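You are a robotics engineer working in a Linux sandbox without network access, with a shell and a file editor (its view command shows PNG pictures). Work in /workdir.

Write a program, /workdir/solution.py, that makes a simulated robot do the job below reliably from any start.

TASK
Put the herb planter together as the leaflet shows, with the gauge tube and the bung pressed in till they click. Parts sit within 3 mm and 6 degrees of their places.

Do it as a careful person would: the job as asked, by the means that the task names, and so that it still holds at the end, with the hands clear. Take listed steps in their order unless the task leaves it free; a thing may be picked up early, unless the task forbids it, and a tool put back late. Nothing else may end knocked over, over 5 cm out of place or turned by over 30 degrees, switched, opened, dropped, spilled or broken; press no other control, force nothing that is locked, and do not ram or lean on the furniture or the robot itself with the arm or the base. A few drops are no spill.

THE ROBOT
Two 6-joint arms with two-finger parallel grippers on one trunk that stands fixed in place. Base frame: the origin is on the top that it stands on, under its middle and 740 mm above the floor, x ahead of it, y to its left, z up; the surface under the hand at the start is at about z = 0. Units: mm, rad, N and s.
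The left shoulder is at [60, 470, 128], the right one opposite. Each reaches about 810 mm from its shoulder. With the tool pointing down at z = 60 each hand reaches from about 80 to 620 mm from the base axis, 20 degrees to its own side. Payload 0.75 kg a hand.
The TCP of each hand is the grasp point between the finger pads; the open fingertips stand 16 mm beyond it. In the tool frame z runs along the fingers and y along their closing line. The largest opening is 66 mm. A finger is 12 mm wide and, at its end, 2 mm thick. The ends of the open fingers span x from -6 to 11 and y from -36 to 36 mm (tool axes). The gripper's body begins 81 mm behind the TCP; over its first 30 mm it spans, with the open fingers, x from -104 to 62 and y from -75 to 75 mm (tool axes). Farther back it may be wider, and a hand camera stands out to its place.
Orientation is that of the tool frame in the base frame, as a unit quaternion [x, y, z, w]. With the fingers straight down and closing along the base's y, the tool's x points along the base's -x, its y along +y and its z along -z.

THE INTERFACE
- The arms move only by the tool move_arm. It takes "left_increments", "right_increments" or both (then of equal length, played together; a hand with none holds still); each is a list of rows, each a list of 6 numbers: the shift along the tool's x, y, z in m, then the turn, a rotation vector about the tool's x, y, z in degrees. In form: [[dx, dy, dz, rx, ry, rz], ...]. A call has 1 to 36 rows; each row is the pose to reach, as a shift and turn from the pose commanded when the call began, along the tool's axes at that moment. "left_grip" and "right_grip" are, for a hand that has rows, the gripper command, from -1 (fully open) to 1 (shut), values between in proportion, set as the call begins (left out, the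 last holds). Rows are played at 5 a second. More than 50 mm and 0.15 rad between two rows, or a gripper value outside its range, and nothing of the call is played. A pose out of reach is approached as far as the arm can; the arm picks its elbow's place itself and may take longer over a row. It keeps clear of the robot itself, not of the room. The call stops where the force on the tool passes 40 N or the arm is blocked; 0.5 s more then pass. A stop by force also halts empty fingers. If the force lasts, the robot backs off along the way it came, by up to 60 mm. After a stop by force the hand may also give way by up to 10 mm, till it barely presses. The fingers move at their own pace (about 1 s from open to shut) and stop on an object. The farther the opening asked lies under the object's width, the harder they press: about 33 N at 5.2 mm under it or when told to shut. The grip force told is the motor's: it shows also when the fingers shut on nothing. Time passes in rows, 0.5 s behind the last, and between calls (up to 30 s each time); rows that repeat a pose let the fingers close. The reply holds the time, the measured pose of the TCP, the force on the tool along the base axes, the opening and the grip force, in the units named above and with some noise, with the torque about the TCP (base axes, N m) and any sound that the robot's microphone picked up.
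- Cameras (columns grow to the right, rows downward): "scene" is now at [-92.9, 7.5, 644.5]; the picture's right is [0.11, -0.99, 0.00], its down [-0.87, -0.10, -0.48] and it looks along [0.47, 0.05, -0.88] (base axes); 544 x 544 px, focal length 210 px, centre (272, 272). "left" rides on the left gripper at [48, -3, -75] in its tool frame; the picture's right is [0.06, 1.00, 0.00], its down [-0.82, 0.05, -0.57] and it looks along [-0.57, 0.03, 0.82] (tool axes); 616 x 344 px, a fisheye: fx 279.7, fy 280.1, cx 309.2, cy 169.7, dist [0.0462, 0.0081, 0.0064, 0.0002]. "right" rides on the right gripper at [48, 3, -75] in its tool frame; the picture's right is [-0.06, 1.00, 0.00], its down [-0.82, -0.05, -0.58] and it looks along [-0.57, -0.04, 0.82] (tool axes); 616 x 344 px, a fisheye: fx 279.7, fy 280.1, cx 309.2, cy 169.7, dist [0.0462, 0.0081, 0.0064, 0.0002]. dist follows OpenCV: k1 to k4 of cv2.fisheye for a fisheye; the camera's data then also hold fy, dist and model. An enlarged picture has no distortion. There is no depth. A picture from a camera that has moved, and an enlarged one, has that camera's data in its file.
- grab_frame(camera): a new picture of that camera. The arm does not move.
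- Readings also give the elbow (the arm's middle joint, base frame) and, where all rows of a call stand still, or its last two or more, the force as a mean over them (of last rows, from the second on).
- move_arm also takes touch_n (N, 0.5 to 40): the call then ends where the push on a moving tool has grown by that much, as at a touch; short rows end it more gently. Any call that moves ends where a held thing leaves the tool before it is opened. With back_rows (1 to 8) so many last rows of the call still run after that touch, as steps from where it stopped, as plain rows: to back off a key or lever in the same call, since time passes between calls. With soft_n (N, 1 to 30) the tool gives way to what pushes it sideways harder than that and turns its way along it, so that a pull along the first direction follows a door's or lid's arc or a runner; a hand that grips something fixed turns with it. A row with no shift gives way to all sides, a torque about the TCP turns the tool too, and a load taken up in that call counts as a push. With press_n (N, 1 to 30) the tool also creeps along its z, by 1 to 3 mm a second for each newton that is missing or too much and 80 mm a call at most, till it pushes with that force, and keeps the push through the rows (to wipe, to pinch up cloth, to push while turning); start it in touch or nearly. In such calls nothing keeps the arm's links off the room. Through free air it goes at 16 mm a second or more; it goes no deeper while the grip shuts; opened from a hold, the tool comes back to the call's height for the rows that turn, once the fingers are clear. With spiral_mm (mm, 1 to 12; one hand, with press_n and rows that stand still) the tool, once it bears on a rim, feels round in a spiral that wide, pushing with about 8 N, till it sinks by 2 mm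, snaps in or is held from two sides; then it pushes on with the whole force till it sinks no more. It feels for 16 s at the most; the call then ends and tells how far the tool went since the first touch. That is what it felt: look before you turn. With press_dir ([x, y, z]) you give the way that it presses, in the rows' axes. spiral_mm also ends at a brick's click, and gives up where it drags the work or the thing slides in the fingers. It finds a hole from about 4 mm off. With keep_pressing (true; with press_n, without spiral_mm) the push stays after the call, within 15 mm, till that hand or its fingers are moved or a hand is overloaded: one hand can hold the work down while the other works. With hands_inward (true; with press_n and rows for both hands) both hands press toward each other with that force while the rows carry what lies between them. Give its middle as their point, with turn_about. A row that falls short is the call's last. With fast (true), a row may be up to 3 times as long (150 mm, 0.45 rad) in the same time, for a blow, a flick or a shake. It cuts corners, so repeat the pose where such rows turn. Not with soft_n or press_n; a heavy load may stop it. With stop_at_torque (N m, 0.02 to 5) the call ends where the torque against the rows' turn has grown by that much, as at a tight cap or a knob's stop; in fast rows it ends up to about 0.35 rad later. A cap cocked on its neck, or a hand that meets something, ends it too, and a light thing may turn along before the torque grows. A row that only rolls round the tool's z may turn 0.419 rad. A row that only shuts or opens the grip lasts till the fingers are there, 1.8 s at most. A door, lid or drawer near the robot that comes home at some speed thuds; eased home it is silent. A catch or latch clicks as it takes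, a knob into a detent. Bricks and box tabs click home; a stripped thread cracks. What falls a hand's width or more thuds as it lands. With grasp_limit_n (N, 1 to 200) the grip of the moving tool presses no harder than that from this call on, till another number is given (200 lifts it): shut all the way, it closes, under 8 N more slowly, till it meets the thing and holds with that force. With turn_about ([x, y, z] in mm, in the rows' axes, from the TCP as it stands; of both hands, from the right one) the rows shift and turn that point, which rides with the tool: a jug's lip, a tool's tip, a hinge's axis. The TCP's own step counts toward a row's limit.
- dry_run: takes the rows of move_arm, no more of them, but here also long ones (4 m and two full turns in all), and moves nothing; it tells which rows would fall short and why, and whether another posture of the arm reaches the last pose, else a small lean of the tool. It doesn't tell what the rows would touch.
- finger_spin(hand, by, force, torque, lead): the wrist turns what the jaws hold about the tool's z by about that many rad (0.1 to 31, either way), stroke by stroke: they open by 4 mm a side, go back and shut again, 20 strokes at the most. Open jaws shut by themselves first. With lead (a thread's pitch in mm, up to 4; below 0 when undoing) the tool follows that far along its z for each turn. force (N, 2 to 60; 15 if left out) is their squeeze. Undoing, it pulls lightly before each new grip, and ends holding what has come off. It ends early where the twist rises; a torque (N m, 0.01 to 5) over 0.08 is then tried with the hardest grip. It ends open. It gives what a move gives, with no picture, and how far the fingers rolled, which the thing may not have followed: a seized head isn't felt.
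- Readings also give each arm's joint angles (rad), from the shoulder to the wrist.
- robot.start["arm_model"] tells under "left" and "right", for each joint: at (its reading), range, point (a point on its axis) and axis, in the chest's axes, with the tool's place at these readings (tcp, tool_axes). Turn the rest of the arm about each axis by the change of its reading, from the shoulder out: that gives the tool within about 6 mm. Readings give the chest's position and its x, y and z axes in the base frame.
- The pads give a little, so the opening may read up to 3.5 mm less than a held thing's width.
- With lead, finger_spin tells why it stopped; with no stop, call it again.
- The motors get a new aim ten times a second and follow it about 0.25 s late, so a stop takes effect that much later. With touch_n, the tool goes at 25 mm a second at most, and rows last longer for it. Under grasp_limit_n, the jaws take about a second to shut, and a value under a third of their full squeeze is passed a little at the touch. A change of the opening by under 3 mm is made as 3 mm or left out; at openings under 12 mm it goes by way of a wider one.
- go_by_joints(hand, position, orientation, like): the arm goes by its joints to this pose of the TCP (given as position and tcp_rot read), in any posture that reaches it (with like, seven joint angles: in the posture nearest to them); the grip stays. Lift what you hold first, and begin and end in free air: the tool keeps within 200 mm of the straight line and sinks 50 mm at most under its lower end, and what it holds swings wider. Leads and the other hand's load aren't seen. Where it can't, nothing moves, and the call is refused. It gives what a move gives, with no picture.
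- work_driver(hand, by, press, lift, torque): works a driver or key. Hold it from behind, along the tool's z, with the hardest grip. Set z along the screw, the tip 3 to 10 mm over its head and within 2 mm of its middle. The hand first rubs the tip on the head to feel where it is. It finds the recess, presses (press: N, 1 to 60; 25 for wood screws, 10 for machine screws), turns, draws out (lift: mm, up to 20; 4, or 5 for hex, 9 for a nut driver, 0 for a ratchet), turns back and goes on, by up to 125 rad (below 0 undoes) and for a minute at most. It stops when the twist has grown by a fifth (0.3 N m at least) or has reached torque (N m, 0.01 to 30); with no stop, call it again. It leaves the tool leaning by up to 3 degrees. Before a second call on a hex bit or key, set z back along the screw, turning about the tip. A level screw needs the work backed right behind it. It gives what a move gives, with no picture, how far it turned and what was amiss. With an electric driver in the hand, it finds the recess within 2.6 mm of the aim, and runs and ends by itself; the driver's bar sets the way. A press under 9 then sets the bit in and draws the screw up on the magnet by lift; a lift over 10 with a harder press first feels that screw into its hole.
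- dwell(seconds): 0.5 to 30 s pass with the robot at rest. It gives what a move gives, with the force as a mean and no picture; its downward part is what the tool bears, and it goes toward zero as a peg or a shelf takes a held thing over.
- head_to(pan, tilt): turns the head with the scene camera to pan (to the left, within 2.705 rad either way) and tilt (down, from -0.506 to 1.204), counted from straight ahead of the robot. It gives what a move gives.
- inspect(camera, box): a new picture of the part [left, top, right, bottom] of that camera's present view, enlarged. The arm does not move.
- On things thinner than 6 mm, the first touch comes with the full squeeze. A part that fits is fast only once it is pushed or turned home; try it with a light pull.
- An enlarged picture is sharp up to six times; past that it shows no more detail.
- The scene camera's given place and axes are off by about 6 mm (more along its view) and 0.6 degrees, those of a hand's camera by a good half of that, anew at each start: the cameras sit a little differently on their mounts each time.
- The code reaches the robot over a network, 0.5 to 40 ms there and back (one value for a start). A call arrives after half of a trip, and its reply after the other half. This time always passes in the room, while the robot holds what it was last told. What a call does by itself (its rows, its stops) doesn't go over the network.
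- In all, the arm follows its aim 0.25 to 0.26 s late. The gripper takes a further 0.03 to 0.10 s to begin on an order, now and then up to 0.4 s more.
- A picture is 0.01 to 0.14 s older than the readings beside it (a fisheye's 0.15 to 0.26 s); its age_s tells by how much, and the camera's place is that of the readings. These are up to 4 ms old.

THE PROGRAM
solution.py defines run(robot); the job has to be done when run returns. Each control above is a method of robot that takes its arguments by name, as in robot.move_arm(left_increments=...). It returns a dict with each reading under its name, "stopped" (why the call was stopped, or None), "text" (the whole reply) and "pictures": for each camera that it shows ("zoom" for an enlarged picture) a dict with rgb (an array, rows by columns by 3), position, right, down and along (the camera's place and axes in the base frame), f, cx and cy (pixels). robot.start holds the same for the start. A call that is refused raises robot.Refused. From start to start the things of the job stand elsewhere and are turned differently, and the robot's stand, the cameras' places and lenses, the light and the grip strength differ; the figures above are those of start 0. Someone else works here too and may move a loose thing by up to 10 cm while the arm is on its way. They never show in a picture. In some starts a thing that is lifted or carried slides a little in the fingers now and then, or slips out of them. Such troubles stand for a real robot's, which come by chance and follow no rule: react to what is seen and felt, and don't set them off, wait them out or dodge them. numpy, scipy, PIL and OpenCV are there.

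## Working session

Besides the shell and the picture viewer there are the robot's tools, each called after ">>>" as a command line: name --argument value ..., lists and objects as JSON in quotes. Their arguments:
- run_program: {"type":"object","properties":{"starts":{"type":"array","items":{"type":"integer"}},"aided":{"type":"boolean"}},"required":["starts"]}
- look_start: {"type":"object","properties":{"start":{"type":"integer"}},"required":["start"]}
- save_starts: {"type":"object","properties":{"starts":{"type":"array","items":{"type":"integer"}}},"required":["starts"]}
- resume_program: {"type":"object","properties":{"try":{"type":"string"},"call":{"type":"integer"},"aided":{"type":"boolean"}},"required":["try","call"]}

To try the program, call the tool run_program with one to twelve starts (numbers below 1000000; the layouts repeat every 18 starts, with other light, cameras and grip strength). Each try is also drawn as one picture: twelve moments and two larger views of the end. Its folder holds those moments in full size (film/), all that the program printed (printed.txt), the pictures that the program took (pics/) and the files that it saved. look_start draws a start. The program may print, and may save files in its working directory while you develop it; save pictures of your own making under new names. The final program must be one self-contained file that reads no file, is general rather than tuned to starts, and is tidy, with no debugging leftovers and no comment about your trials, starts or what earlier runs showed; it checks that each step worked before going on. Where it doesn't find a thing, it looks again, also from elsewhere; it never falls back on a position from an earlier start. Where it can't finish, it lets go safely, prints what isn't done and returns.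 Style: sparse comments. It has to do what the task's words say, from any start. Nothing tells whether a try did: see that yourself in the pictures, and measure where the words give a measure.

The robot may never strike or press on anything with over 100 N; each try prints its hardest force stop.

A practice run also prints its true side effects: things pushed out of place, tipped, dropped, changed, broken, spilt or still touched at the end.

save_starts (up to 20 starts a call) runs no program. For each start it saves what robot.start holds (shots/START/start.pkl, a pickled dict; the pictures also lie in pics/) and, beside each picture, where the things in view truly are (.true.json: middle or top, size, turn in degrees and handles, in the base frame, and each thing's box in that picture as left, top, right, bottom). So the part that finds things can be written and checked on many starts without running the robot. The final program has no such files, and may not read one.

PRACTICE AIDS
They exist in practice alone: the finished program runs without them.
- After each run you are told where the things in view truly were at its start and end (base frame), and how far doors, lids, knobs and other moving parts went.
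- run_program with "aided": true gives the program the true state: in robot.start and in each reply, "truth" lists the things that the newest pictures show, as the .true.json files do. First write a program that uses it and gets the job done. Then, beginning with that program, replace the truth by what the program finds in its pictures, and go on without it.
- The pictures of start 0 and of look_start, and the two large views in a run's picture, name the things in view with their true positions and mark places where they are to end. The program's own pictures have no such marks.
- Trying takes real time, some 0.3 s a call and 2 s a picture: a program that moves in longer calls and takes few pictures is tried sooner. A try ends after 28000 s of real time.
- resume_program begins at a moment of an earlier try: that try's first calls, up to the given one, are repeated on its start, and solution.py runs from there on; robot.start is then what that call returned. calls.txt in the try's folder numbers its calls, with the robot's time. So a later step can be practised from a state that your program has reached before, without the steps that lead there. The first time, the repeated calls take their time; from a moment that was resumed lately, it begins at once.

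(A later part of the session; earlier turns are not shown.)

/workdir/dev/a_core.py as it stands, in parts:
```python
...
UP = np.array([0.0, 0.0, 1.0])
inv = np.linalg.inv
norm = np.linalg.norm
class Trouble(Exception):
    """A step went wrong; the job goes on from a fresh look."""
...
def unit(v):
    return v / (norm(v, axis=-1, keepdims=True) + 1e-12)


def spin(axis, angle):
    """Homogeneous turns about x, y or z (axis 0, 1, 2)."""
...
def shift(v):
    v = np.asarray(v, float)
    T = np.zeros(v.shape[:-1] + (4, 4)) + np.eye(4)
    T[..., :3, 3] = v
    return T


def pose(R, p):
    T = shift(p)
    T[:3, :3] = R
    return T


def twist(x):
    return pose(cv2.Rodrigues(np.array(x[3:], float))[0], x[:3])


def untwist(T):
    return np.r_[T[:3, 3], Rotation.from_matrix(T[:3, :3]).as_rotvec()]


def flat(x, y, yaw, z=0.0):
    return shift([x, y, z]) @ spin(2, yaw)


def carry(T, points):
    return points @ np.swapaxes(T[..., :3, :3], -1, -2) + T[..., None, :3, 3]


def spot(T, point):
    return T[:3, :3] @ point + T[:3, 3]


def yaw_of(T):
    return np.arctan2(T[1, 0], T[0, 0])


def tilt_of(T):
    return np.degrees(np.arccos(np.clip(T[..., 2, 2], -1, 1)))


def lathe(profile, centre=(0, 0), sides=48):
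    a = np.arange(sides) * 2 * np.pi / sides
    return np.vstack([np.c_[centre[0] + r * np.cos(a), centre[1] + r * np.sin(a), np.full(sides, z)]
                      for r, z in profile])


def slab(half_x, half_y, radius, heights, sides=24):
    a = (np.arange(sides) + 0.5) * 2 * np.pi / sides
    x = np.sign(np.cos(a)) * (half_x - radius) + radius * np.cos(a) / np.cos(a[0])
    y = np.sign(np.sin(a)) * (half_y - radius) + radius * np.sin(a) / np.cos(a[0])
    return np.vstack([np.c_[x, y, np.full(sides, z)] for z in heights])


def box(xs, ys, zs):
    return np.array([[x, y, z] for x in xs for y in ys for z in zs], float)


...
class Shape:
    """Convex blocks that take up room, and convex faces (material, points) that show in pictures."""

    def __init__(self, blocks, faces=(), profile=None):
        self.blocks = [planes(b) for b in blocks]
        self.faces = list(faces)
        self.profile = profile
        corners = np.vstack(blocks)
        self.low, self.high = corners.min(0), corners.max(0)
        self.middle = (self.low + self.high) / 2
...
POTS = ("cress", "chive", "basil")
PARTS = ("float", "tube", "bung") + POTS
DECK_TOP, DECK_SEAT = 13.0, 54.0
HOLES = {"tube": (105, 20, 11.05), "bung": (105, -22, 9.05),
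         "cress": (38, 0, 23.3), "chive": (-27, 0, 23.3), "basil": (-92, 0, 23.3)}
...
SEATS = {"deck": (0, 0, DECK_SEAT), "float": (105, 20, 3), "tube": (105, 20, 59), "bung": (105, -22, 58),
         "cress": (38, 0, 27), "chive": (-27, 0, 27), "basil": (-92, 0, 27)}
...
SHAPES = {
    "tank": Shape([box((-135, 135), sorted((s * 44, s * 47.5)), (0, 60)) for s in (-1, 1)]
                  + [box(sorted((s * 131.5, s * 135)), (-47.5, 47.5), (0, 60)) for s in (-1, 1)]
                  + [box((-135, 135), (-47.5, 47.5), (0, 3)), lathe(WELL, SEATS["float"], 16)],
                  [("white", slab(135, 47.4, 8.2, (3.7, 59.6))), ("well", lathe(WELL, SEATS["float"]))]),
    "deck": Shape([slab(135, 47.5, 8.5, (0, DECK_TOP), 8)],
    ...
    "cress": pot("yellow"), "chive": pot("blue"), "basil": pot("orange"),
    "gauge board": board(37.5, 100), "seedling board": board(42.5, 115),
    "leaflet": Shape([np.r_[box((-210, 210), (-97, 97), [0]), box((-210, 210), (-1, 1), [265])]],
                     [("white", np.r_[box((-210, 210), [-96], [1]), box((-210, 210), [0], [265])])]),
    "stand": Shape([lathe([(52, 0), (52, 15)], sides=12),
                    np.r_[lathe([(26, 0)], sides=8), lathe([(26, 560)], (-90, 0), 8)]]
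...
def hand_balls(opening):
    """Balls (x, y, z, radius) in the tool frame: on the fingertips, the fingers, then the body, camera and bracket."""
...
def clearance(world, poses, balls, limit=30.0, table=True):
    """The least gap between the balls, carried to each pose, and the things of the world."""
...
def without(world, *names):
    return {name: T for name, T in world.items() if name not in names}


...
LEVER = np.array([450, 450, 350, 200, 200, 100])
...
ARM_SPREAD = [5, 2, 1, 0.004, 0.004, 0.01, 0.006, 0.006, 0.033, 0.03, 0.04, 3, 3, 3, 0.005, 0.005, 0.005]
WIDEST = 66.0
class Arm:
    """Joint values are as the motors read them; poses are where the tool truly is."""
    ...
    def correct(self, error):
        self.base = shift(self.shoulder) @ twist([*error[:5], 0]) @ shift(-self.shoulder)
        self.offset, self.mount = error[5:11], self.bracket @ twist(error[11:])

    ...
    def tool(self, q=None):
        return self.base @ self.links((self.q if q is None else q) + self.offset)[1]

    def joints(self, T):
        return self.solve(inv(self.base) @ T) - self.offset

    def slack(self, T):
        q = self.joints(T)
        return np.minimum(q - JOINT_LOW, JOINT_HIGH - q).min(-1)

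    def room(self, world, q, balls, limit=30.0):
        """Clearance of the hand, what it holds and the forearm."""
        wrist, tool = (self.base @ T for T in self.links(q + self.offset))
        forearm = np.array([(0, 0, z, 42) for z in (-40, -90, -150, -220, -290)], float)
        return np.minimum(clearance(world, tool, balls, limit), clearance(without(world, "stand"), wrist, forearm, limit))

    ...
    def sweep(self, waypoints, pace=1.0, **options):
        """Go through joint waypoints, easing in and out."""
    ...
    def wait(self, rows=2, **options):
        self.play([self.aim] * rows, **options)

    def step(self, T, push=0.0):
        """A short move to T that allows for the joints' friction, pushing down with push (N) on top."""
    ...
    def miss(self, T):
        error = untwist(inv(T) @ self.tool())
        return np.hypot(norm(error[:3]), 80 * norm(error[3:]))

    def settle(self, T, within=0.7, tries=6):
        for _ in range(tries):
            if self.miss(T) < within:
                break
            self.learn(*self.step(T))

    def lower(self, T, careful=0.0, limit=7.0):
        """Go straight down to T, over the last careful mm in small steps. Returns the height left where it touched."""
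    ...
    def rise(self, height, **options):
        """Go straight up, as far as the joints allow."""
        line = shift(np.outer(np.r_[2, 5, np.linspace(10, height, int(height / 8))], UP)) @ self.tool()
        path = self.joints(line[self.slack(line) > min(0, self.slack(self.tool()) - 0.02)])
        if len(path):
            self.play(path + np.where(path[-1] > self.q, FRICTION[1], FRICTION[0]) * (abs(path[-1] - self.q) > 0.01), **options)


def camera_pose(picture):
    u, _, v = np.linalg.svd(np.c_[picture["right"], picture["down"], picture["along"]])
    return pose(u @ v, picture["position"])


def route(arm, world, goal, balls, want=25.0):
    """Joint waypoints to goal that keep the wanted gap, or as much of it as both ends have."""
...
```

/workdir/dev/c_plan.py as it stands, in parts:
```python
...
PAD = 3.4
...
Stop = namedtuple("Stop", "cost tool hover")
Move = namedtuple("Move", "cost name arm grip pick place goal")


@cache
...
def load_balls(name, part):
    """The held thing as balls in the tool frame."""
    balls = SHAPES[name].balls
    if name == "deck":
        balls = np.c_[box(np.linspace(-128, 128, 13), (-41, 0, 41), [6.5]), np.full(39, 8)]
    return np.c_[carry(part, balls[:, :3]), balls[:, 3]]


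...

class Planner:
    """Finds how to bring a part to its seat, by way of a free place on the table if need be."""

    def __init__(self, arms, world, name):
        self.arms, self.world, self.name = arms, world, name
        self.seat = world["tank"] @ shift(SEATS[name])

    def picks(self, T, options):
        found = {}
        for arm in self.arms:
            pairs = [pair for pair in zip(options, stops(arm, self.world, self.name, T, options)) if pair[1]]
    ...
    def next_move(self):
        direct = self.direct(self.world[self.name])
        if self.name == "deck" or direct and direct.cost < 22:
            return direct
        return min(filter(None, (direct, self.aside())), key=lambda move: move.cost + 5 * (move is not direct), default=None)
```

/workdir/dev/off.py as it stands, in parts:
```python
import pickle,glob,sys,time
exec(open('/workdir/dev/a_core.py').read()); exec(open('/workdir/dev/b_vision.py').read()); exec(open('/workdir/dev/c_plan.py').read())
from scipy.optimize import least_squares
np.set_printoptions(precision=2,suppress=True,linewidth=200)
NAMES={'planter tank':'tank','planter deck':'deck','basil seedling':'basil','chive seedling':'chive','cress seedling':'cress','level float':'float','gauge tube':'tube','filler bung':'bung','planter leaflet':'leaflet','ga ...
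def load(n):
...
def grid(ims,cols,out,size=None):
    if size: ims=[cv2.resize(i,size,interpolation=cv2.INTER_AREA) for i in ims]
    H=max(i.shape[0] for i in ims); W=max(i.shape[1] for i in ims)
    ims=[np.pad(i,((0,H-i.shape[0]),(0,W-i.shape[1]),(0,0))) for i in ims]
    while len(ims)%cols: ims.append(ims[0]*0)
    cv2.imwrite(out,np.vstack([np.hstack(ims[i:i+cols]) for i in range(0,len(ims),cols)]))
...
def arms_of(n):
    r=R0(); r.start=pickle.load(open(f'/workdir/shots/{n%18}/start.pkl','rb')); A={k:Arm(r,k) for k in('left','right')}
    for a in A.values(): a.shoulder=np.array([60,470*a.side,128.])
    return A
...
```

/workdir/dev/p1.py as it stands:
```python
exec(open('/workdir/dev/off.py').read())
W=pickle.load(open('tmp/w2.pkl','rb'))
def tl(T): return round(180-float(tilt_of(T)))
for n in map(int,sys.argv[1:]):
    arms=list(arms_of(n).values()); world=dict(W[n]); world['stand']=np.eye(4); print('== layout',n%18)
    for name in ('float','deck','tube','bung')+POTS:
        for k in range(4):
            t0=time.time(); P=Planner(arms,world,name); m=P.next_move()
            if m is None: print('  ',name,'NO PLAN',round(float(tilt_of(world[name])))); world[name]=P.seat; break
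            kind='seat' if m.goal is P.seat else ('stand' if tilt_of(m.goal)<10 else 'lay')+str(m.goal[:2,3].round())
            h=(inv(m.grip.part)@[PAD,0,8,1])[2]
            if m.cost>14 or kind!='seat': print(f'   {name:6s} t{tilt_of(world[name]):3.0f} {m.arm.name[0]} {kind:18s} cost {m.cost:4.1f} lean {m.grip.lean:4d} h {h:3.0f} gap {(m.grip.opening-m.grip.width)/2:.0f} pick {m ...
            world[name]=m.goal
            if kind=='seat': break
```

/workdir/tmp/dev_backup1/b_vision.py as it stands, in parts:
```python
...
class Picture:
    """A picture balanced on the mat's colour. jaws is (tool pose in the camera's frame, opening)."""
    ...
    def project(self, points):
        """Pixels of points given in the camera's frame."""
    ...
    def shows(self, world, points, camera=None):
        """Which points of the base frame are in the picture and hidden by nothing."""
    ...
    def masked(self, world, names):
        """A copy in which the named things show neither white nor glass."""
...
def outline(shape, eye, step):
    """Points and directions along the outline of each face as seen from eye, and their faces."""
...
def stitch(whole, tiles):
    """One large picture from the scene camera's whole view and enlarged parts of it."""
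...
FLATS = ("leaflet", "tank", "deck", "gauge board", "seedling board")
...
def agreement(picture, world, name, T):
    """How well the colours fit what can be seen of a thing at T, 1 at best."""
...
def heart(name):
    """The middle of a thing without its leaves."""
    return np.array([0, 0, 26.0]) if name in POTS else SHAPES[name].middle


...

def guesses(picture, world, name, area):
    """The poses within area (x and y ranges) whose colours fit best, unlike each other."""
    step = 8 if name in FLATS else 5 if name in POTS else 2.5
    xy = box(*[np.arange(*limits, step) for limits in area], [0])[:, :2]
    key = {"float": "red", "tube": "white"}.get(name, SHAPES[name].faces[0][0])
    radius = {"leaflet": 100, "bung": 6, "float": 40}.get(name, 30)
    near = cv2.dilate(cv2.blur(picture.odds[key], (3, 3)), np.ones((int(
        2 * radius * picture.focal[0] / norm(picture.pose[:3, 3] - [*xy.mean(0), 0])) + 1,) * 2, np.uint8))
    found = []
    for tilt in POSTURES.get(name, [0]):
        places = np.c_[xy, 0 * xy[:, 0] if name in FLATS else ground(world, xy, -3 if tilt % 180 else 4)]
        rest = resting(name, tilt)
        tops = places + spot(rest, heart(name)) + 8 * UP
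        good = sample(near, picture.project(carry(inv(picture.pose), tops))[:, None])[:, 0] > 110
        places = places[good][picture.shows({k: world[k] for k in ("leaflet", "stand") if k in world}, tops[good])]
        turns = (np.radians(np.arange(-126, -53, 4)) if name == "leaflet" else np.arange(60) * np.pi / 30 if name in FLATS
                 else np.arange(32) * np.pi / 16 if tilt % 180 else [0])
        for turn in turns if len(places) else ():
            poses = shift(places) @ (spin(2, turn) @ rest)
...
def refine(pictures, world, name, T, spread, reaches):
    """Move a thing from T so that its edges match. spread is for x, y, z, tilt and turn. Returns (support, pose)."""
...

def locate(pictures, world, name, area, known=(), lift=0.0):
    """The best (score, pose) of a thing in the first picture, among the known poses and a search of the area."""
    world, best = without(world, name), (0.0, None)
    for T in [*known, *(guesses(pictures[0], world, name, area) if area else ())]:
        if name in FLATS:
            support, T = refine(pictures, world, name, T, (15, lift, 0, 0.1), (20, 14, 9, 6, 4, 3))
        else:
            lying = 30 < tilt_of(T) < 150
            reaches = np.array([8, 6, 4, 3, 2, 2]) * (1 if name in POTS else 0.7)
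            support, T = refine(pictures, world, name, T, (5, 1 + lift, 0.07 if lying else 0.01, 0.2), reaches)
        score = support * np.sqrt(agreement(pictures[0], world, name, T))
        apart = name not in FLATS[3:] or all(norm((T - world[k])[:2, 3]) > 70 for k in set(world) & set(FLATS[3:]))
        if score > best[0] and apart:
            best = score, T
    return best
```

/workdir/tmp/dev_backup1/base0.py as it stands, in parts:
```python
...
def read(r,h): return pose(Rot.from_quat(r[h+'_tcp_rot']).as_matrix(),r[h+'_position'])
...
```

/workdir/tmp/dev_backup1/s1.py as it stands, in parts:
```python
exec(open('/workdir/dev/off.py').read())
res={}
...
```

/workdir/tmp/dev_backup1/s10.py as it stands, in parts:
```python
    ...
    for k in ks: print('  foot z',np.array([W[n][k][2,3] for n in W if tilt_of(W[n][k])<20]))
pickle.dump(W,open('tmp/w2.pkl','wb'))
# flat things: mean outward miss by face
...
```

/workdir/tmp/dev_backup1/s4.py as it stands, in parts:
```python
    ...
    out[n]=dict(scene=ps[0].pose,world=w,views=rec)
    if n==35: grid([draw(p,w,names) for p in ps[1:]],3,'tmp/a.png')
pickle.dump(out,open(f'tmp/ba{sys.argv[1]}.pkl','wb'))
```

```bash
cd /workdir && (OMP_NUM_THREADS=1 timeout 550 python3 dev/p1.py 21 22 23 24 25 26 27 > tmp/o1 2>&1 & OMP_NUM_THREADS=1 timeout 550 python3 dev/p1.py 28 29 30 31 32 33 34 35 > tmp/o2 2>&1; wait); cat tmp/o1 tmp/o2
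```

```text
== layout 3
   float  t 90 r stand[ 270. -315.] cost  6.4 lean  -65 h  79 gap 7 pick  1.4/25/40 place  2.2/65/40 4.8s
== layout 4
   tube   t 92 r lay[240.  14.]     cost 21.0 lean  -90 h  56 gap 3 pick  1.8/8/80 place  0.4/2/40 0.9s
   tube   t 92 r stand[ 375. -210.] cost  5.4 lean  -55 h  58 gap 7 pick  1.2/37/40 place  1.6/55/40 14.0s
   chive  t 93 l seat               cost 16.7 lean   35 h  50 gap 6 pick  5.8/58/40 place  6.3/35/80 0.2s
== layout 5
   tube NO PLAN 93
== layout 6
   float  t 80 r stand[ 360. -345.] cost  5.9 lean  -65 h  79 gap 7 pick  1.2/15/40 place  2.1/65/40 2.2s
   bung   t 88 r stand[255. -90.]   cost  7.7 lean  -55 h  20 gap 7 pick  1.1/33/40 place  2.9/55/40 2.2s
== layout 7
   bung   t 89 r stand[  90. -165.] cost  6.9 lean  -50 h  20 gap 7 pick  1.7/39/40 place  1.6/50/40 2.7s
== layout 8
   float  t 90 r stand[  90. -105.] cost  5.3 lean   50 h  80 gap 7 pick  1.2/40/40 place  1.4/50/40 6.2s
   bung   t 90 r stand[360. -45.]   cost  8.4 lean  -50 h  20 gap 7 pick  3.0/40/40 place  1.8/50/40 1.7s
== layout 9
   float  t 84 r stand[  75. -165.] cost  8.8 lean  -50 h  18 gap 7 pick  3.0/34/40 place  1.7/50/40 5.0s
   tube NO PLAN 93
== layout 10
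   bung   t 91 r stand[  60. -135.] cost  7.4 lean   40 h  20 gap 7 pick  2.5/51/40 place  1.3/40/40 3.1s
   chive  t 77 l stand[300.  75.]   cost 18.0 lean  -65 h  49 gap 3 pick  9.7/43/100 place  2.3/65/40 3.4s
== layout 11
   tube   t 93 r stand[ 285. -315.] cost  7.2 lean  -65 h  57 gap 7 pick  2.3/28/40 place  2.2/65/40 8.3s
== layout 12
   float  t 84 l stand[ 135. -120.] cost  7.8 lean  -60 h  80 gap 7 pick  3.3/24/40 place  1.9/60/40 5.0s
   tube NO PLAN 93
== layout 13
   tube NO PLAN 93
   bung   t 90 r lay[  76. -154.]   cost 17.8 lean  105 h  17 gap 7 pick  1.3/15/40 place  0.5/15/40 0.4s
   bung   t 90 r stand[ 90. -75.]   cost 16.0 lean  -55 h  20 gap 3 pick  7.7/38/40 place  2.7/55/40 2.5s
== layout 14
== layout 15
== layout 16
== layout 17
   tube   t 92 r stand[ 375. -330.] cost 15.1 lean  -60 h  30 gap 3 pick  5.8/33/40 place  2.7/60/40 6.1s
   bung   t 89 r stand[  90. -165.] cost  7.2 lean   40 h  20 gap 7 pick  2.3/49/40 place  1.3/40/40 3.0s
```

```bash
cd /workdir && cat > dev/p2.py <<'EOF'
exec(open('/workdir/dev/off.py').read())
W=pickle.load(open('tmp/w2.pkl','rb')); ims=[]
for n in (23,27,30,31,22,18):
    w=W[n]; c=spot(w['tube'],heart('tube')); im=np.full((520,520,3),255,np.uint8)
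    def px(P): return np.c_[260-2.4*(P[:,1]-c[1]),260-2.4*(P[:,0]-c[0])].astype(np.int32)
    for k,T in w.items():
        for m,P in SHAPES[k].faces:
            cv2.polylines(im,[cv2.convexHull(px(carry(T,P)))],True,(0,0,255) if k=='tube' else (0,0,0),1,cv2.LINE_AA)
    b=SHAPES['tube'].balls; print(n%18,c,{k:round(float(clearance({k:T},w['tube'],np.c_[lathe([(11,0),(14.4,9),(14.4,13),(11,14),(11,40),(11,65)]),np.zeros(288)],60,False)),1) for k,T in w.items() if k in('tank','deck','gauge board','bung','float')})
    cv2.putText(im,str(n%18),(10,30),0,1,(255,0,0),2); ims.append(im)
grid(ims,3,'tmp/a.png')
EOF
python3 dev/p2.py
```

```text
5 [ 224.1  -191.46   12.74] {'tank': 23.1, 'deck': 56.0, 'float': 60.0, 'bung': 31.8, 'gauge board': 0.7}
9 [ 198.95 -180.92   13.34] {'tank': 2.2, 'deck': 60.0, 'float': 60.0, 'bung': 38.0, 'gauge board': 12.3}
12 [ 273.48 -130.62   13.65] {'tank': 0.2, 'deck': 35.8, 'float': 60.0, 'bung': 41.2, 'gauge board': 10.8}
13 [ 359.12 -191.74   13.52] {'tank': 60.0, 'deck': 0.0, 'float': 48.4, 'bung': 49.0, 'gauge board': -0.1}
4 [213.6  -86.87  13.08] {'tank': 18.5, 'deck': 12.3, 'float': 57.7, 'bung': 60.0, 'gauge board': 0.4}
0 [ 289.95 -258.7    11.72] {'tank': 60.0, 'deck': 60.0, 'float': 60.0, 'bung': 60.0, 'gauge board': 8.5}
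```

View /workdir/tmp/a.png

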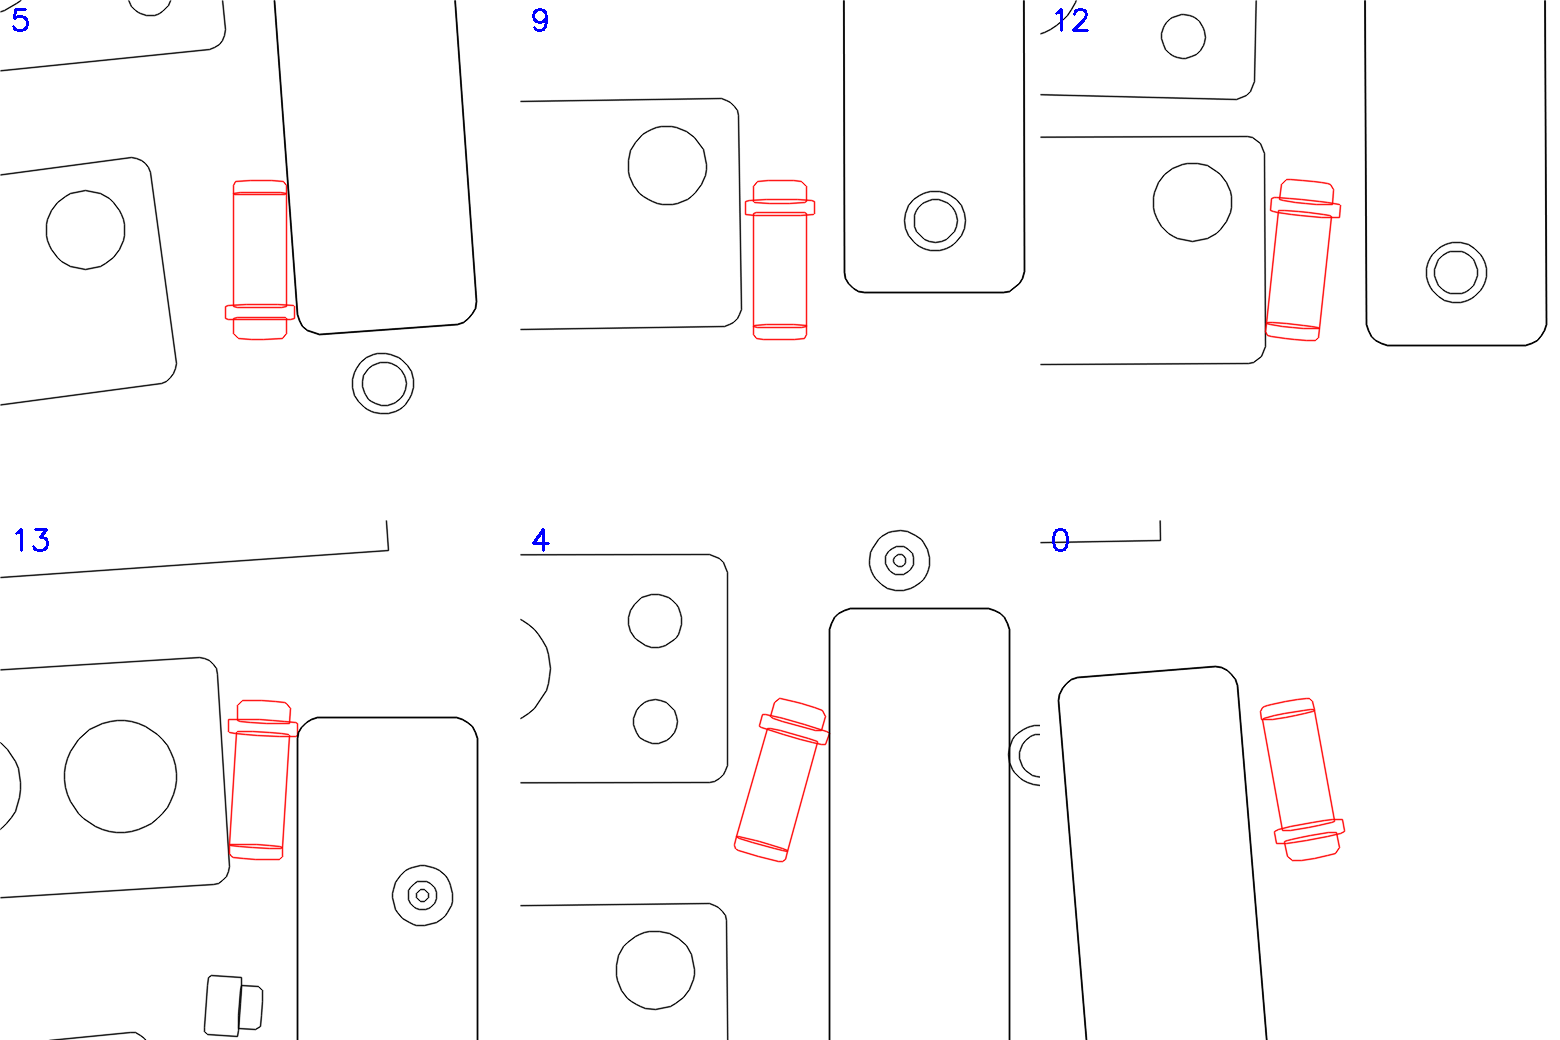

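```bash
cd /workdir && cat > tmp/q.py <<'EOF'
exec(open('/workdir/dev/off.py').read())
d,tr=load(20)
for e in d:
    for p in e.get('pics',[])+([e['pic']] if 'pic' in e else []):
        if e['kind']!='calib': print(e['kind'],p['rgb'].shape,{k:v for k,v in p.items() if k in('f','cx','cy','fy','age_s')})
W=pickle.load(open('tmp/w2.pkl','rb'))
for n in range(18,36):
    s=''
    for a in arms_of(n).values():
        P=np.linspace(a.q,a.rest,20); r=a.room({k:v for k,v in W[n].items()},P,hand_balls(66),80); s+=f' {a.tool()[:3,3].round()} {r[0]:.0f} {r.min():.0f}'
    print(n,s)
EOF
python3 tmp/q.py
```

```text
survey (544, 544, 3) {'f': 241.6, 'cx': 272.0, 'cy': 272.0, 'age_s': 0.034}
survey (544, 544, 3) {'f': 734.4, 'cx': 537.9, 'cy': 273.5, 'age_s': 0.03}
survey (544, 544, 3) {'f': 734.4, 'cx': 9.1, 'cy': 273.5, 'age_s': 0.027}
survey (544, 544, 3) {'f': 589.5, 'cx': 537.9, 'cy': -51.2, 'age_s': 0.024}
survey (544, 544, 3) {'f': 589.5, 'cx': 8.5, 'cy': -51.2, 'age_s': 0.02}
cress (616, 616, 3) {'f': 466.6, 'cx': 305.8, 'cy': 454.4, 'age_s': 0.238}
chive (616, 616, 3) {'f': 466.6, 'cx': 305.8, 'cy': 454.4, 'age_s': 0.217}
basil (616, 616, 3) {'f': 466.6, 'cx': 305.8, 'cy': 454.4, 'age_s': 0.243}
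jaws (616, 616, 3) {'f': 501.5, 'cx': 305.9, 'cy': 329.3, 'age_s': 0.249}
float (616, 616, 3) {'f': 466.6, 'cx': 305.8, 'cy': 454.4, 'age_s': 0.202}
tube (616, 616, 3) {'f': 466.6, 'cx': 305.8, 'cy': 454.4, 'age_s': 0.215}
bung (616, 616, 3) {'f': 466.6, 'cx': 305.8, 'cy': 454.4, 'age_s': 0.217}
jaws (616, 616, 3) {'f': 501.5, 'cx': 305.9, 'cy': 329.3, 'age_s': 0.22}
18  [326. 260. 274.] 80 80 [286. -32. 224.] 80 64
19  [349. 345. 308.] 80 80 [289.  -5. 224.] 80 78
20  [358. 214. 225.] 80 80 [ 328. -129.  268.] 80 80
21  [318. 272. 299.] 80 80 [ 395. -470.  203.] 80 80
22  [296. 366. 343.] 80 80 [ 396. -470.  203.] 80 80
23  [309. 172. 276.] 80 80 [272. -95. 276.] 80 80
24  [288.  13. 224.] 43 30 [ 309. -282.  341.] 80 80
25  [312. 165. 276.] 80 80 [343. -84. 224.] 80 72
26  [330. 125. 253.] 80 80 [272. -99. 278.] 80 80
27  [323. 141. 271.] 80 80 [339. -96. 224.] 80 80
28  [367. 454. 252.] 80 80 [ 396. -471.  203.] 80 80
29  [332. 254. 247.] 66 66 [288. -19. 257.] 80 80
30  [406. 314. 225.] 80 80 [288. -23. 223.] 80 80
31  [310. 171. 288.] 80 80 [ 335. -110.  224.] 80 80
32  [327. 131. 225.] 80 80 [339. -97. 224.] 80 80
33  [313. 163. 226.] 55 51 [350. -50. 224.] 42 42
34  [379. 316. 226.] 80 80 [289.  -6. 223.] 80 67
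35  [310. 169. 267.] 80 80 [342. -85. 225.] 80 80
```

```bash
cd /workdir && python3 - <<'EOF'
s=open('dev/a_core.py').read()
s=s.replace('''    "stand": Shape(''','''    "clutter": Shape([box((0, 560), (-400, 400), (0, 90))]),
    "stand": Shape(''')
open('dev/a_core.py','w').write(s)
s=open('dev/c_plan.py').read()
s=s.replace('''        self.arms, self.world, self.name = arms, world, name
        self.seat = world["tank"] @ shift(SEATS[name])

    def picks(self, T, options):
        found = {}
''','''        self.arms, self.world, self.name, self.hold = arms, world, name, hold
        self.seat = seat_of(world, name)

    def picks(self, T, options):
        if self.hold and T is self.world[self.name]:
            return {self.hold.arm: [(self.hold.grip, Stop(0, None, 0))]}
        found = {}
''').replace("def __init__(self, arms, world, name):","def __init__(self, arms, world, name, hold=None):")
s=s.replace('''class Planner:''','''def seat_of(world, name):
    if name in HOLES:
        return world["deck"] @ shift(np.subtract(SEATS[name], SEATS["deck"]))
    return world["tank"] @ shift(SEATS[name])


class Planner:''')
s=s.replace('''Move = namedtuple("Move", "cost name arm grip pick place goal")
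''','''Move = namedtuple("Move", "cost name arm grip pick place goal")
Hold = namedtuple("Hold", "name arm grip")
''')
open('dev/c_plan.py','w').write(s)
s=open('dev/b_vision.py').read()
s=s.replace('''def guesses(picture, world, name, area):
    """The poses within area (x and y ranges) whose colours fit best, unlike each other."""''','''def guesses(picture, world, name, area, level):
    """The poses within area (x and y ranges) whose colours fit best, unlike each other. Flat things lie at level."""''')
s=s.replace("0 * xy[:, 0] if name in FLATS else","np.full(len(xy), level) if name in FLATS else")
s=s.replace("def locate(pictures, world, name, area, known=(), lift=0.0):","def locate(pictures, world, name, area, known=(), lift=0.0, level=0.0):").replace("guesses(pictures[0], world, name, area)","guesses(pictures[0], world, name, area, level)")
open('dev/b_vision.py','w').write(s)
EOF
cat > dev/d_skills.py <<'EOF'


# ---------------------------------------------------------------- looking

TABLE = (-20, 560), (-480, 480)
# The least score at which a thing counts as seen.
SURE = {"leaflet": 0.25, "tank": 0.33, "deck": 0.42, "gauge board": 0.35, "seedling board": 0.35,
        "float": 0.36, "tube": 0.38, "bung": 0.42, **dict.fromkeys(POTS, 0.4)}


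def marks_of(name, T):
    """Points that span a thing."""
    shape = SHAPES[name]
    if name in PARTS:
        return carry(T, shape.balls[shape.balls[:, 2] < (53 if name in POTS else 99), :3])
    return carry(T, slab(*shape.high[:2], 8, shape.high[2:], 8))


def apart(name, a, b):
    """How far any end of a thing is between two poses."""
    ends = box([0], [0], [0, 2 * heart(name)[2]]) if name in PARTS else box([-130, 130], [-45, 45], [0])
    return norm(carry(a - b, ends), axis=1).max()


class Eyes:
    """Keeps the picture of the world up to date."""

    def __init__(self, robot):
        self.robot = robot
        self.arms = [Arm(robot, side) for side in ("left", "right")]
        self.world = {"stand": np.eye(4)}
        self.rng = np.random.default_rng(0)
        self.hold = None
        self.fitted = {}
        self.unsure = set()
        self.scores = {}
        self.scene = self.eye = None
        self.lenses = {arm: Picture(robot.start["pictures"][arm.name], arm.tool() @ arm.mount, self.world,
                                    jaws=(inv(arm.mount), WIDEST)) for arm in self.arms}

    def go(self, arm, q, opening=None, want=25.0, world=None):
        world, balls, pace = world or self.world, hand_balls(max(arm.opening, opening or 0)), 1.0
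        if self.hold and self.hold.arm is arm:
            world, pace = without(world, self.hold.name), 0.6
            balls = np.r_[balls, load_balls(self.hold.name, self.hold.grip.part)]
        if norm((q - arm.q) * LEVER) > 15:
            arm.sweep(route(arm, world, q, balls, want), pace, opening=opening)
        elif opening is not None and abs(opening - arm.opening) > 3:
            arm.wait(5, opening=opening)

    def park(self):
        for arm in self.arms:
            self.go(arm, arm.rest, want=35.0)

    def shoot_scene(self):
        whole = self.robot.grab_frame(camera="scene")["pictures"]["scene"]
        boxes = [np.array([u - 0.37, -0.33, u + 0.37, 0.41]) * whole["f"] + 272 for u in (-0.36, 0.36)]
        tiles = [self.robot.inspect(camera="scene", box=b.clip(0, 544).astype(int).tolist())["pictures"]["zoom"] for b in boxes]
        self.eye = camera_pose(whole) if self.eye is None else self.eye
        self.scene = Picture(stitch(whole, tiles), self.eye, self.world)

    def snap(self, arm, points=None):
        """A picture from the hand, enlarged round the points if there are any."""
        arm.wait(1)
        camera, lens = arm.tool() @ arm.mount, self.lenses[arm]
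        if points is None:
            data = self.robot.grab_frame(camera=arm.name)["pictures"][arm.name]
        else:
            pixels, size = lens.project(carry(inv(camera), points)), np.array(lens.rgb.shape[1::-1])
            half = np.clip(np.ptp(pixels, axis=0).max() / 2 + 25, 70, 150)
            middle = np.clip((pixels.min(0) + pixels.max(0)) / 2, half, size - half)
            window = np.r_[middle - half, middle + half].astype(int).tolist()
            data = self.robot.inspect(camera=arm.name, box=window)["pictures"]["zoom"]
        picture = Picture(data, camera, self.world, lens.mat, (inv(arm.mount), arm.opening))
        lens.mat = picture.mat
        return picture

    def viewpoints(self, arm, world, marks, places, back, gap):
        """Joint values that put the hand's axis through one of the places, and the share of the marks in view."""
        count, any_turn = 3000, lambda: spin(2, self.rng.uniform(-np.pi, np.pi, 3000))
        T = (shift(self.rng.choice(places, count)) @ any_turn() @ spin(1, np.pi - self.rng.uniform(0, 0.9, count))
             @ any_turn() @ shift([0, 0, -back]))
        T = T[arm.slack(T) > 0.05][:600]
        T = T[arm.room(world, arm.joints(T), hand_balls(WIDEST)[::2], gap) > gap - 1] if len(T) else T
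        if not len(T):
            return np.zeros((0, 6)), np.zeros(0)
        cameras = T @ arm.mount
        u, v = np.moveaxis((self.lenses[arm].project(carry(inv(cameras), marks)) - [308, 172]) / 280, -1, 0)
        rays = cameras[:, None, :3, 3] - marks
        seen = (abs(u) < 0.95) & (abs(v) < 0.55) & ((v < 0.3 * abs(u) - 0.15) | (abs(u) < 0.25))
        return arm.joints(T), (seen & (unit(rays)[..., 2] > 0.6) & (norm(rays, axis=-1) < 380)).mean(1)

    def calibrate(self):
        """Fit the scene camera and both arms' errors to the tank, the deck and the boards. Returns whether that held."""
        first, eye, shots = dict(self.world), self.eye, []
        names = [name for name in FLATS[1:] if name in first]
        spread = np.r_[ARM_SPREAD, ARM_SPREAD, 6, 6, 12, [0.012] * 3, [15, 15, 0.05] * len(names)]

        def model(x):
            for arm, error in zip(self.arms, x[:34].reshape(2, -1)):
                arm.correct(error)
            moved = {name: first[name] @ flat(*error) for name, error in zip(names, x[40:].reshape(-1, 3))}
            return [eye @ twist(x[34:40])] + [arm.tool(q) @ arm.mount for arm, q in shots], {**first, **moved}

        def fit(reaches, start):
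            x, support = adjust(pictures, names, model, spread, reaches, start)
            (self.eye, *_), self.world = model(x)
            return x, support

        pictures = [self.scene]
        x, _ = fit((20, 14, 9, 6, 4, 3), 0.0)
        for arm in self.arms:
            room = {**self.world, "clutter": np.eye(4)}
            marks = np.vstack([marks_of(name, self.world[name]) for name in ("tank", "deck")])
            places = self.rng.uniform([60, -30, 130], [400, 280, 190], (500, 3)) * [1, arm.side, 1] + marks.mean(0) * [0, 1, 0]
            q, share = self.viewpoints(arm, room, marks, places, 0, 25)
            q = q[share >= min(0.55, np.sort(share)[-25:][0])]
            unlike = norm((q[:, None] - q) * [2, 2, 1.5, 1, 1, 0.6], axis=2)
            todo = [unlike.sum(1).argmin()]
            while len(todo) < 6:
                todo.append(unlike[todo].min(0).argmax())
            k, reaches = todo[0], (40, 30, 22, 15, 10, 6, 4, 2)
            while todo:
                k = todo.pop(unlike[k, todo].argmin())
                self.go(arm, q[k], WIDEST, world=room)
                pictures.append(self.snap(arm))
                shots.append((arm, arm.q))
                x, support = fit(reaches, x)
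                reaches = 15, 10, 6, 4, 2, 1.5
            self.go(arm, arm.rest, world=room)
        shares, counts = np.reshape(list(support.values()), (len(pictures), len(names), 2)).T
        return np.sort((shares * counts).sum(0) / (counts.sum(0) + 1))[1] > 0.4

    def prepare(self):
        for arm in self.arms:
            arm.sweep([arm.rest], opening=WIDEST)
        self.robot.head_to(pan=0, tilt=1.05)
        for _ in range(4):
            self.shoot_scene()
            for name in FLATS:
                score, T = locate([self.scene], self.world, name, ((300, 720), TABLE[1]) if name == "leaflet" else TABLE, lift=8)
                if score > 0.7 * SURE[name]:
                    foot = T[:3, 3] + (self.eye - T)[:3, 3] * T[2, 3] / (T - self.eye)[2, 3]
                    self.world[name] = flat(*foot[:2], yaw_of(T))
            if "tank" in self.world and "deck" in self.world and self.calibrate():
                return
        raise Trouble("the cameras could not be matched to the tank and the deck")

    def find(self, name, views=(), area=TABLE):
        """Look for a thing in the scene picture and in the views: where it was, else all over the area."""
        known = [self.world[name]] if name in self.world else []
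        level = DECK_SEAT * (name == "deck" and ("deck" in self.fitted or bool(known) and known[0][2, 3] > 30))
        lift = 4 if views else 0
        score, T = locate([self.scene, *views], self.world, name, None, known, lift)
        if score < 0.85 * self.scores.get(name, 1) or apart(name, T, known[0]) > 6:
            scene = self.scene.masked(self.world, ("tank", "leaflet", "float")) if name == "tube" else self.scene
            other = locate([scene, *views], self.world, name, area, (), lift, level)
            if other[0] < SURE[name] and name == "tube":
                other = locate([self.scene, *views], self.world, name, area, (), lift)
            score, T = other if other[0] > score + 0.03 else (score, T)
        return (score, T) if score > SURE[name] else (0, None)

    def record(self, name, T):
        self.world[name] = T
        if name == "deck" and name in self.fitted:
            self.world["tank"] = T @ inv(self.fitted[name])
        if name == ("deck" if "deck" in self.fitted else "tank"):
            self.world.update({part: self.world["tank"] @ place for part, place in self.fitted.items()})

    def survey(self):
        """Look at everything from above with the arms out of the way."""
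        self.park()
        self.shoot_scene()
        for name in FLATS + POTS + ("bung", "float", "tube"):
            if self.hold and name == self.hold.name or name in ("tank", "float") and "deck" in self.fitted:
                continue
            score, T = self.find(name, area=((300, 720), TABLE[1]) if name == "leaflet" else TABLE)
            if T is not None and name in self.world and apart(name, T, self.world[name]) < (2 if name in FLATS else 4):
                self.scores[name] = score
            elif T is not None:
                self.scores[name] = score
                self.record(name, T)
                self.unsure |= {name} & set(PARTS)
            elif name in PARTS + ("tank", "deck"):
                self.unsure.add(name)

    def view(self, name, back=105):
        """A close picture of a thing, from the handiest place that shows it well."""
        marks, best = marks_of(name, self.world[name]), (np.inf,)
        middle = marks.mean(0)
        for arm in self.arms:
            if self.hold and self.hold.arm is arm:
                continue
            q, share = self.viewpoints(arm, self.world, marks, [middle], back, 35)
            cameras = arm.tool(q) @ arm.mount
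            alike = unit(cameras[:, :3, 3] - middle) @ unit(self.eye[:3, 3] - middle)
            cost = norm((q - arm.q) * LEVER, axis=1) / 400 + 4 * (1 - share) + 10 * (alike - 0.8).clip(0)
            for k in np.argsort(cost)[:12]:
                shown = self.lenses[arm].shows(without(self.world, name), marks, cameras[k]).mean()
                best = min(best, (cost[k] + 6 * (1 - shown), arm, q[k]), key=lambda entry: entry[0])
        if len(best) == 1:
            return None
        _, arm, q = best
        for other in self.arms:
            if other is not arm:
                self.go(other, other.rest, want=35.0)
        self.go(arm, q, WIDEST)
        return self.snap(arm, marks if name in PARTS else None)

    def examine(self, name, picture=None):
        """Settle where a thing is with a second view. Returns whether it was seen."""
        if name not in self.world:
            return False
        picture = picture or self.view(name)
        x, y, _ = spot(self.world[name], heart(name))
        before = self.scores.pop(name, None) if name not in self.fitted else None
        score, T = self.find(name, [picture] if picture else [], ((x - 70, x + 70), (y - 70, y + 70)))
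        if T is None:
            return False
        self.scores[name] = before or score
        self.record(name, T)
        self.unsure.discard(name)
        return True


# ---------------------------------------------------------------- the job

ORDER = ("float", "deck", "tube", "bung") + POTS
SQUEEZE = {"float": 20, "deck": 200, "tube": 200, "bung": 200, **dict.fromkeys(POTS, 16)}
# From what height above its seat a part may first touch.
ENTRY = {"float": 24, "deck": 8, "tube": 34, "bung": 11, **dict.fromkeys(POTS, 42)}


class Job(Eyes):
    def fetch(self, move):
        arm, name, grip, tool = move.arm, move.name, move.grip, move.pick.tool
        for other in self.arms:
            if other is not arm:
                self.go(other, other.rest, want=35.0)
        above = shift(move.pick.hover * UP) @ tool
        wide = clearance(self.world, above, hand_balls(WIDEST), 15) > 12
        self.go(arm, arm.joints(above), WIDEST if wide else grip.opening)
        T = self.world[name]
        picture = self.snap(arm, marks_of(name, T) if name in PARTS else None)
        support, seen = refine([picture], self.world, name, T, (3, 0.5, 0.01, 0.04 if name in PARTS else 0.02), (5, 3, 2, 1.5, 1.5))
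        self.note("fetch", picture, name, seen, support, T)
        if support < 0.3 or agreement(picture, self.world, name, seen) < 0.25 or apart(name, seen, T) > 6:
            self.unsure.add(name)
            raise Trouble(f"the {name} is not where it was")
        tool = shift(spot(seen - T, spot(inv(grip.part), PAD * np.eye(3)[0]))) @ tool if name in PARTS else seen @ inv(T) @ tool
        self.world[name] = seen
        arm.wait(3, opening=grip.opening)
        if arm.lower(shift(UP) @ tool, 6) is not None and arm.miss(tool) > 3.5:
            arm.rise(30)
            self.unsure.add(name)
            raise Trouble(f"the fingers met something on the way to the {name}")
        arm.settle(tool)
        self.note("grasp", arm, tool)
        arm.wait(8, opening=0, grasp_limit_n=SQUEEZE[name])
        self.note("shut", arm, tool)
        if not -5 < arm.opening - grip.width < 2.5:
            self.let_go(arm, name, grip.opening)
            raise Trouble(f"the fingers missed the {name}")
        self.hold = Hold(name, arm, grip._replace(part=self.squared(name, inv(arm.tool()) @ seen, grip)))
        self.fitted.pop(name, None)
        arm.rise(move.pick.hover)

    @staticmethod
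    def squared(name, part, grip):
        """A held part's pose after the flat jaws have lined it up."""
        centre = spot(inv(grip.part), np.array([PAD, 0, 8]))
        lean = np.arctan2(part[0, 2], part[2, 2]) - np.arctan2(grip.part[0, 2], grip.part[2, 2])
        if name == "deck":
            place = spot(part, centre) * [1, 0, 1]
            return shift(place) @ spin(1, lean) @ pose(grip.part[:3, :3], [0, 0, 0]) @ shift(-centre)
        centre = centre * UP
        return shift(spot(part, centre) * [1, 0, 1]) @ spin(1, lean) @ pose(grip.part[:3, :3], [0, 0, 0]) @ shift(-centre)

    def let_go(self, arm, name, opening, height=45):
        arm.wait(5, opening=opening)
        self.hold = None
        self.unsure.add(name)
        arm.rise(height)

    def check_hold(self):
        name, arm, grip = self.hold
        if arm.opening < grip.width - 6:
            self.hold = None
            self.unsure.add(name)
            raise Trouble(f"the {name} slipped out of the fingers")

    def sight(self, move):
        """See how the part lies in the fingers and where its place is now. Returns the goal."""
        name, arm, grip = self.hold
        fitting = tilt_of(move.goal) < 5 and apart(name, move.goal, seat_of(self.world, name)) < 1
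        base = "deck" if name in HOLES else "tank"
        held = arm.tool() @ grip.part
        picture = self.snap(arm, np.r_[marks_of(name, held), marks_of(name, move.goal)[:8]] if name in PARTS else None)
        tool, pads = picture.pose @ inv(arm.mount), shift([PAD, 0, 8])

        def model(x):
            return [picture.pose], {**self.world, name: tool @ pads @ twist(x) @ inv(pads) @ grip.part}
        spread = (1, 0.3, 1, 0.01, 0.04, 0.01) if name == "deck" else (2, 0.3, 2, 0.005, 0.05, 0.005)
        x, support = adjust([picture], [name], model, spread, (5, 3, 2, 1.5, 1))
        self.world[name] = model(x)[1][name]
        self.note("held", picture, name, self.world[name], support[0, name][0], tool @ grip.part, x)
        if support[0, name][0] > 0.3:
            self.hold = Hold(name, arm, grip._replace(part=inv(tool) @ self.world[name]))
        if not fitting:
            return move.goal
        if name != "deck":
            support, T = refine([picture], self.world, base, self.world[base], (2, 0.2, 0, 0.002), (4, 3, 2, 1.5))
            self.note("base", picture, base, T, support, self.world[base])
            if support < 0.3 or apart(base, T, self.world[base]) > 4:
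                raise Trouble(f"the {base} is not where it was")
            return seat_of({**self.world, base: T}, name)
        return move.goal

    def deliver(self, move):
        name, arm, grip = self.hold
        roll = inv(move.goal) @ move.place.tool @ move.grip.part
        fitting = tilt_of(move.goal) < 5 and apart(name, move.goal, seat_of(self.world, name)) < 1
        tool = move.goal @ roll @ inv(grip.part)
        self.go(arm, arm.joints(shift(move.place.hover * UP) @ tool))
        self.check_hold()
        entry = ENTRY[name] if fitting else 3
        if entry + 12 < move.place.hover and not (fitting and name in ("deck", "float")):
            arm.lower(shift((entry + 10) * UP) @ tool)
        goal = self.sight(move)
        tool = goal @ roll @ inv(self.hold.grip.part)
        arm.settle(shift((arm.tool() - tool)[2, 3] * UP) @ tool, 1.5, 3)
        clicks = arm.clicks
        arm.lower(shift((entry + 3) * UP) @ tool)
        arm.settle(shift((entry + 2) * UP) @ tool)
        self.note("entry", arm, shift((entry + 2) * UP) @ tool)
        arm.lower(shift(-4 * UP) @ tool, entry + 8)
        self.note("lowered", arm, tool)
        if fitting and name in ("tube", "bung"):
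            for push in (8, 14, 20, 26, 31):
                arm.step(shift((arm.tool() - tool)[2, 3] * UP) @ tool, push)
                self.note("push", arm, tool)
                if arm.clicks > clicks:
                    break
            arm.step(arm.tool())
        self.world[name] = arm.tool() @ self.hold.grip.part
        self.let_go(arm, name, grip.opening, move.place.hover)

    def seated(self, name):
        return name in self.world and apart(name, self.world[name], seat_of(self.world, name)) < 2.8

    def note(self, *what):
        pass

    def work(self):
        self.prepare()
        last = None
        for _ in range(30):
            try:
                picture = self.view(last) if last in self.unsure and last in self.world else None
                self.survey()
                if picture:
                    self.examine(last, picture)
                for name in sorted(self.unsure):
                    if not self.examine(name):
                        print("not found", name)
                for name in ORDER:
                    if name not in self.fitted:
                        if not self.seated(name) or self.hold and self.hold.name == name:
                            break
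                        self.fitted[name] = inv(self.world["tank"]) @ self.world[name]
                        self.note("fitted", name)
                else:
                    break
                if self.hold:
                    name = self.hold.name
                    self.world[name] = self.hold.arm.tool() @ self.hold.grip.part
                self.note("world", name)
                move = Planner(self.arms, self.world, name, self.hold).next_move()
                if move is None:
                    print("no plan for", name)
                    break
                self.note("move", move)
                last = None
                if not self.hold:
                    self.fetch(move)
                self.deliver(move)
                last = name
            except Trouble as trouble:
                print(trouble)
        self.park()


def run(robot):
    Job(robot).work()
EOF
cat > dev/e_debug.py <<'EOF'


import time as _time, pickle as _pickle, traceback as _tb
np.set_printoptions(precision=1, suppress=True, linewidth=200)
_NAMES={'planter tank':'tank','planter deck':'deck','basil seedling':'basil','chive seedling':'chive','cress seedling':'cress','level float':'float','gauge tube':'tube','filler bung':'bung','planter leaflet':'leaflet','gauge board':'gauge board','seedling board':'seedling board'}
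_log=open('log.txt','w'); _S={'n':0,'calls':0,'truth':{},'clock':0}
def _say(*a):
    print(f"[{_S['calls']} {_S['clock']:.0f}s]",*a,file=_log,flush=True)
_print=print
def print(*a,**k):
    _print(*a,**k)
    if 'file' not in k: _say('PRINT',*a)
def _draw(pic,world,names,col):
    im=pic if isinstance(pic,tuple) else (pic,np.ascontiguousarray(pic.rgb[...,::-1]).copy()); p=im[0]
    for n in names:
        if n not in world or not SHAPES[n].faces: continue
        T=inv(p.pose)@world[n]; P=outline(SHAPES[n],inv(T)[:3,3],2.5)[0]; P=P[p.shows(world,carry(world[n],P))]
        for u in p.project(carry(T,P)): cv2.circle(im[1],tuple(np.round(u*8).astype(int).tolist()),7,col,-1,cv2.LINE_AA,3)
    return im
def _save(tag,im):
    _S['n']+=1; f=f"d{_S['n']:03d}_{tag}.jpg"; cv2.imwrite(f,im); return f
class _Robot:
    def __init__(s,r): s.r=r; s.start=r.start; s.Refused=r.Refused
    def __getattr__(s,k):
        def f(**kw):
            r=getattr(s.r,k)(**kw); _S['calls']+=1; _S['clock']=r.get('clock',_S['clock'])
            for t in r.get('truth') or []:
                if t['name'] in _NAMES: _S['truth'][_NAMES[t['name']]]=t
            for l in r['text'].split('\n'):
                if not l.startswith(('clock','left_','right_','chest','head pan','left joints','right joints','stops so far')) and k=='move_arm': _say('   TEXT',l[:200])
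            return r
        return f
def _vs(job,name):
    t=_S['truth'].get(name)
    if not t or name not in job.world: return ''
    T=job.world[name]; c=spot(T,np.array([0,0,t['size'][2]/2]))
    return f"{name} err {c-t['centre']} tilt {float(tilt_of(T)):.0f}/{t['tilt']} z {t['foot_top_z']}"
def _note(self,kind,*a):
    if kind in('fetch','held','base'):
        pic,name,T,sup,T0=a[:5]; w={**self.world,name:T}
        im=_draw(_draw(pic,{**w,name:T0},[name],(255,0,0)),w,[name],(0,0,255))
        _say(kind,name,f'support {sup:.2f} agree {agreement(pic,self.world,name,T):.2f} moved',spot(T-T0,heart(name)),f'{apart(name,T,T0):.1f}',(a[5]*[1,1,1,57,57,57]) if len(a)>5 else '',_save(kind+'_'+name,im[1]))
    elif kind in('grasp','shut','entry','lowered','push'):
        arm,T=a; _say(kind,'err',(arm.tool()-T)[:3,3],np.degrees(untwist(inv(T)@arm.tool())[3:]),'F',arm.force,'open',arm.opening,'clicks',arm.clicks)
    elif kind=='move':
        m=a[0]; _say('MOVE',m.name,m.arm.name,'to',m.goal[:3,3],f'tilt {float(tilt_of(m.goal)):.0f} cost {m.cost:.1f} lean {m.grip.lean} open {m.grip.opening} hover {m.pick.hover} {m.place.hover} tooltilt {180-float(tilt_of(m.place.tool)):.0f}')
    elif kind=='world':
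        _say('WORLD next',a[0],{k:round(float(v),2) for k,v in self.scores.items()},_save('world',_draw(self.scene,self.world,self.world,(0,0,255))[1][250:850,150:1210]))
        for n in self.world:
            if _vs(self,n) and (n==a[0] or not _S.get('w')): _say('    ',_vs(self,n))
        _S['w']=1
    elif kind=='fitted':
        _say('FITTED',a[0],self.fitted[a[0]][:3,3],f'{float(tilt_of(self.fitted[a[0]])):.1f}',_vs(self,a[0]))
    else: _say(kind,*a)
Job.note=_note
_ex=Job.examine
def _examine(self,name,picture=None):
    T0=self.world.get(name); ok=_ex(self,name,picture); p=_S.get('pic') if picture is None else picture
    f=_save('exam_'+name,_draw(p,self.world,[name],(0,0,255))[1]) if p is not None else ''
    _say('examine',name,ok,self.world[name][:3,3] if ok else '',f'moved {apart(name,T0,self.world[name]):.1f}' if ok else '',f'seat off {(inv(seat_of(self.world,name))@self.world[name])[:3,3]}' if ok and name in ORDER and apart(name,self.world[name],seat_of(self.world,name))<30 else '',_vs(self,name),f); return ok
Job.examine=_examine
_sn=Job.snap
def _snap(self,*a):
    _S['pic']=_sn(self,*a); return _S['pic']
Job.snap=_snap
_adj=adjust
def adjust(pictures,names,*a,**k):
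    x,s=_adj(pictures,names,*a,**k)
    if len(pictures)==13:
        sh,c=np.reshape(list(s.values()),(13,len(names),2)).T; _say('calib',((sh*c).sum(0)/(c.sum(0)+1)*100).round(),'\n',x[:34].reshape(2,-1)/ARM_SPREAD,x[34:40]*[1,1,1,57,57,57])
    return x,s
def run(robot):
    t=_time.process_time()
    try: Job(_Robot(robot)).work()
    except Exception: _say(_tb.format_exc()); raise
    _say('END cpu',round(_time.process_time()-t))
EOF
cat > build.sh <<'EOF'
#!/bin/sh
cd /workdir && cat dev/a_core.py dev/b_vision.py dev/c_plan.py dev/d_skills.py "$@" > solution.py && python3 -c "import ast;ast.parse(open('solution.py').read())" && wc solution.py
EOF
chmod +x build.sh; ./build.sh dev/e_debug.py
```

```text
 1421  8846 72157 solution.py
```

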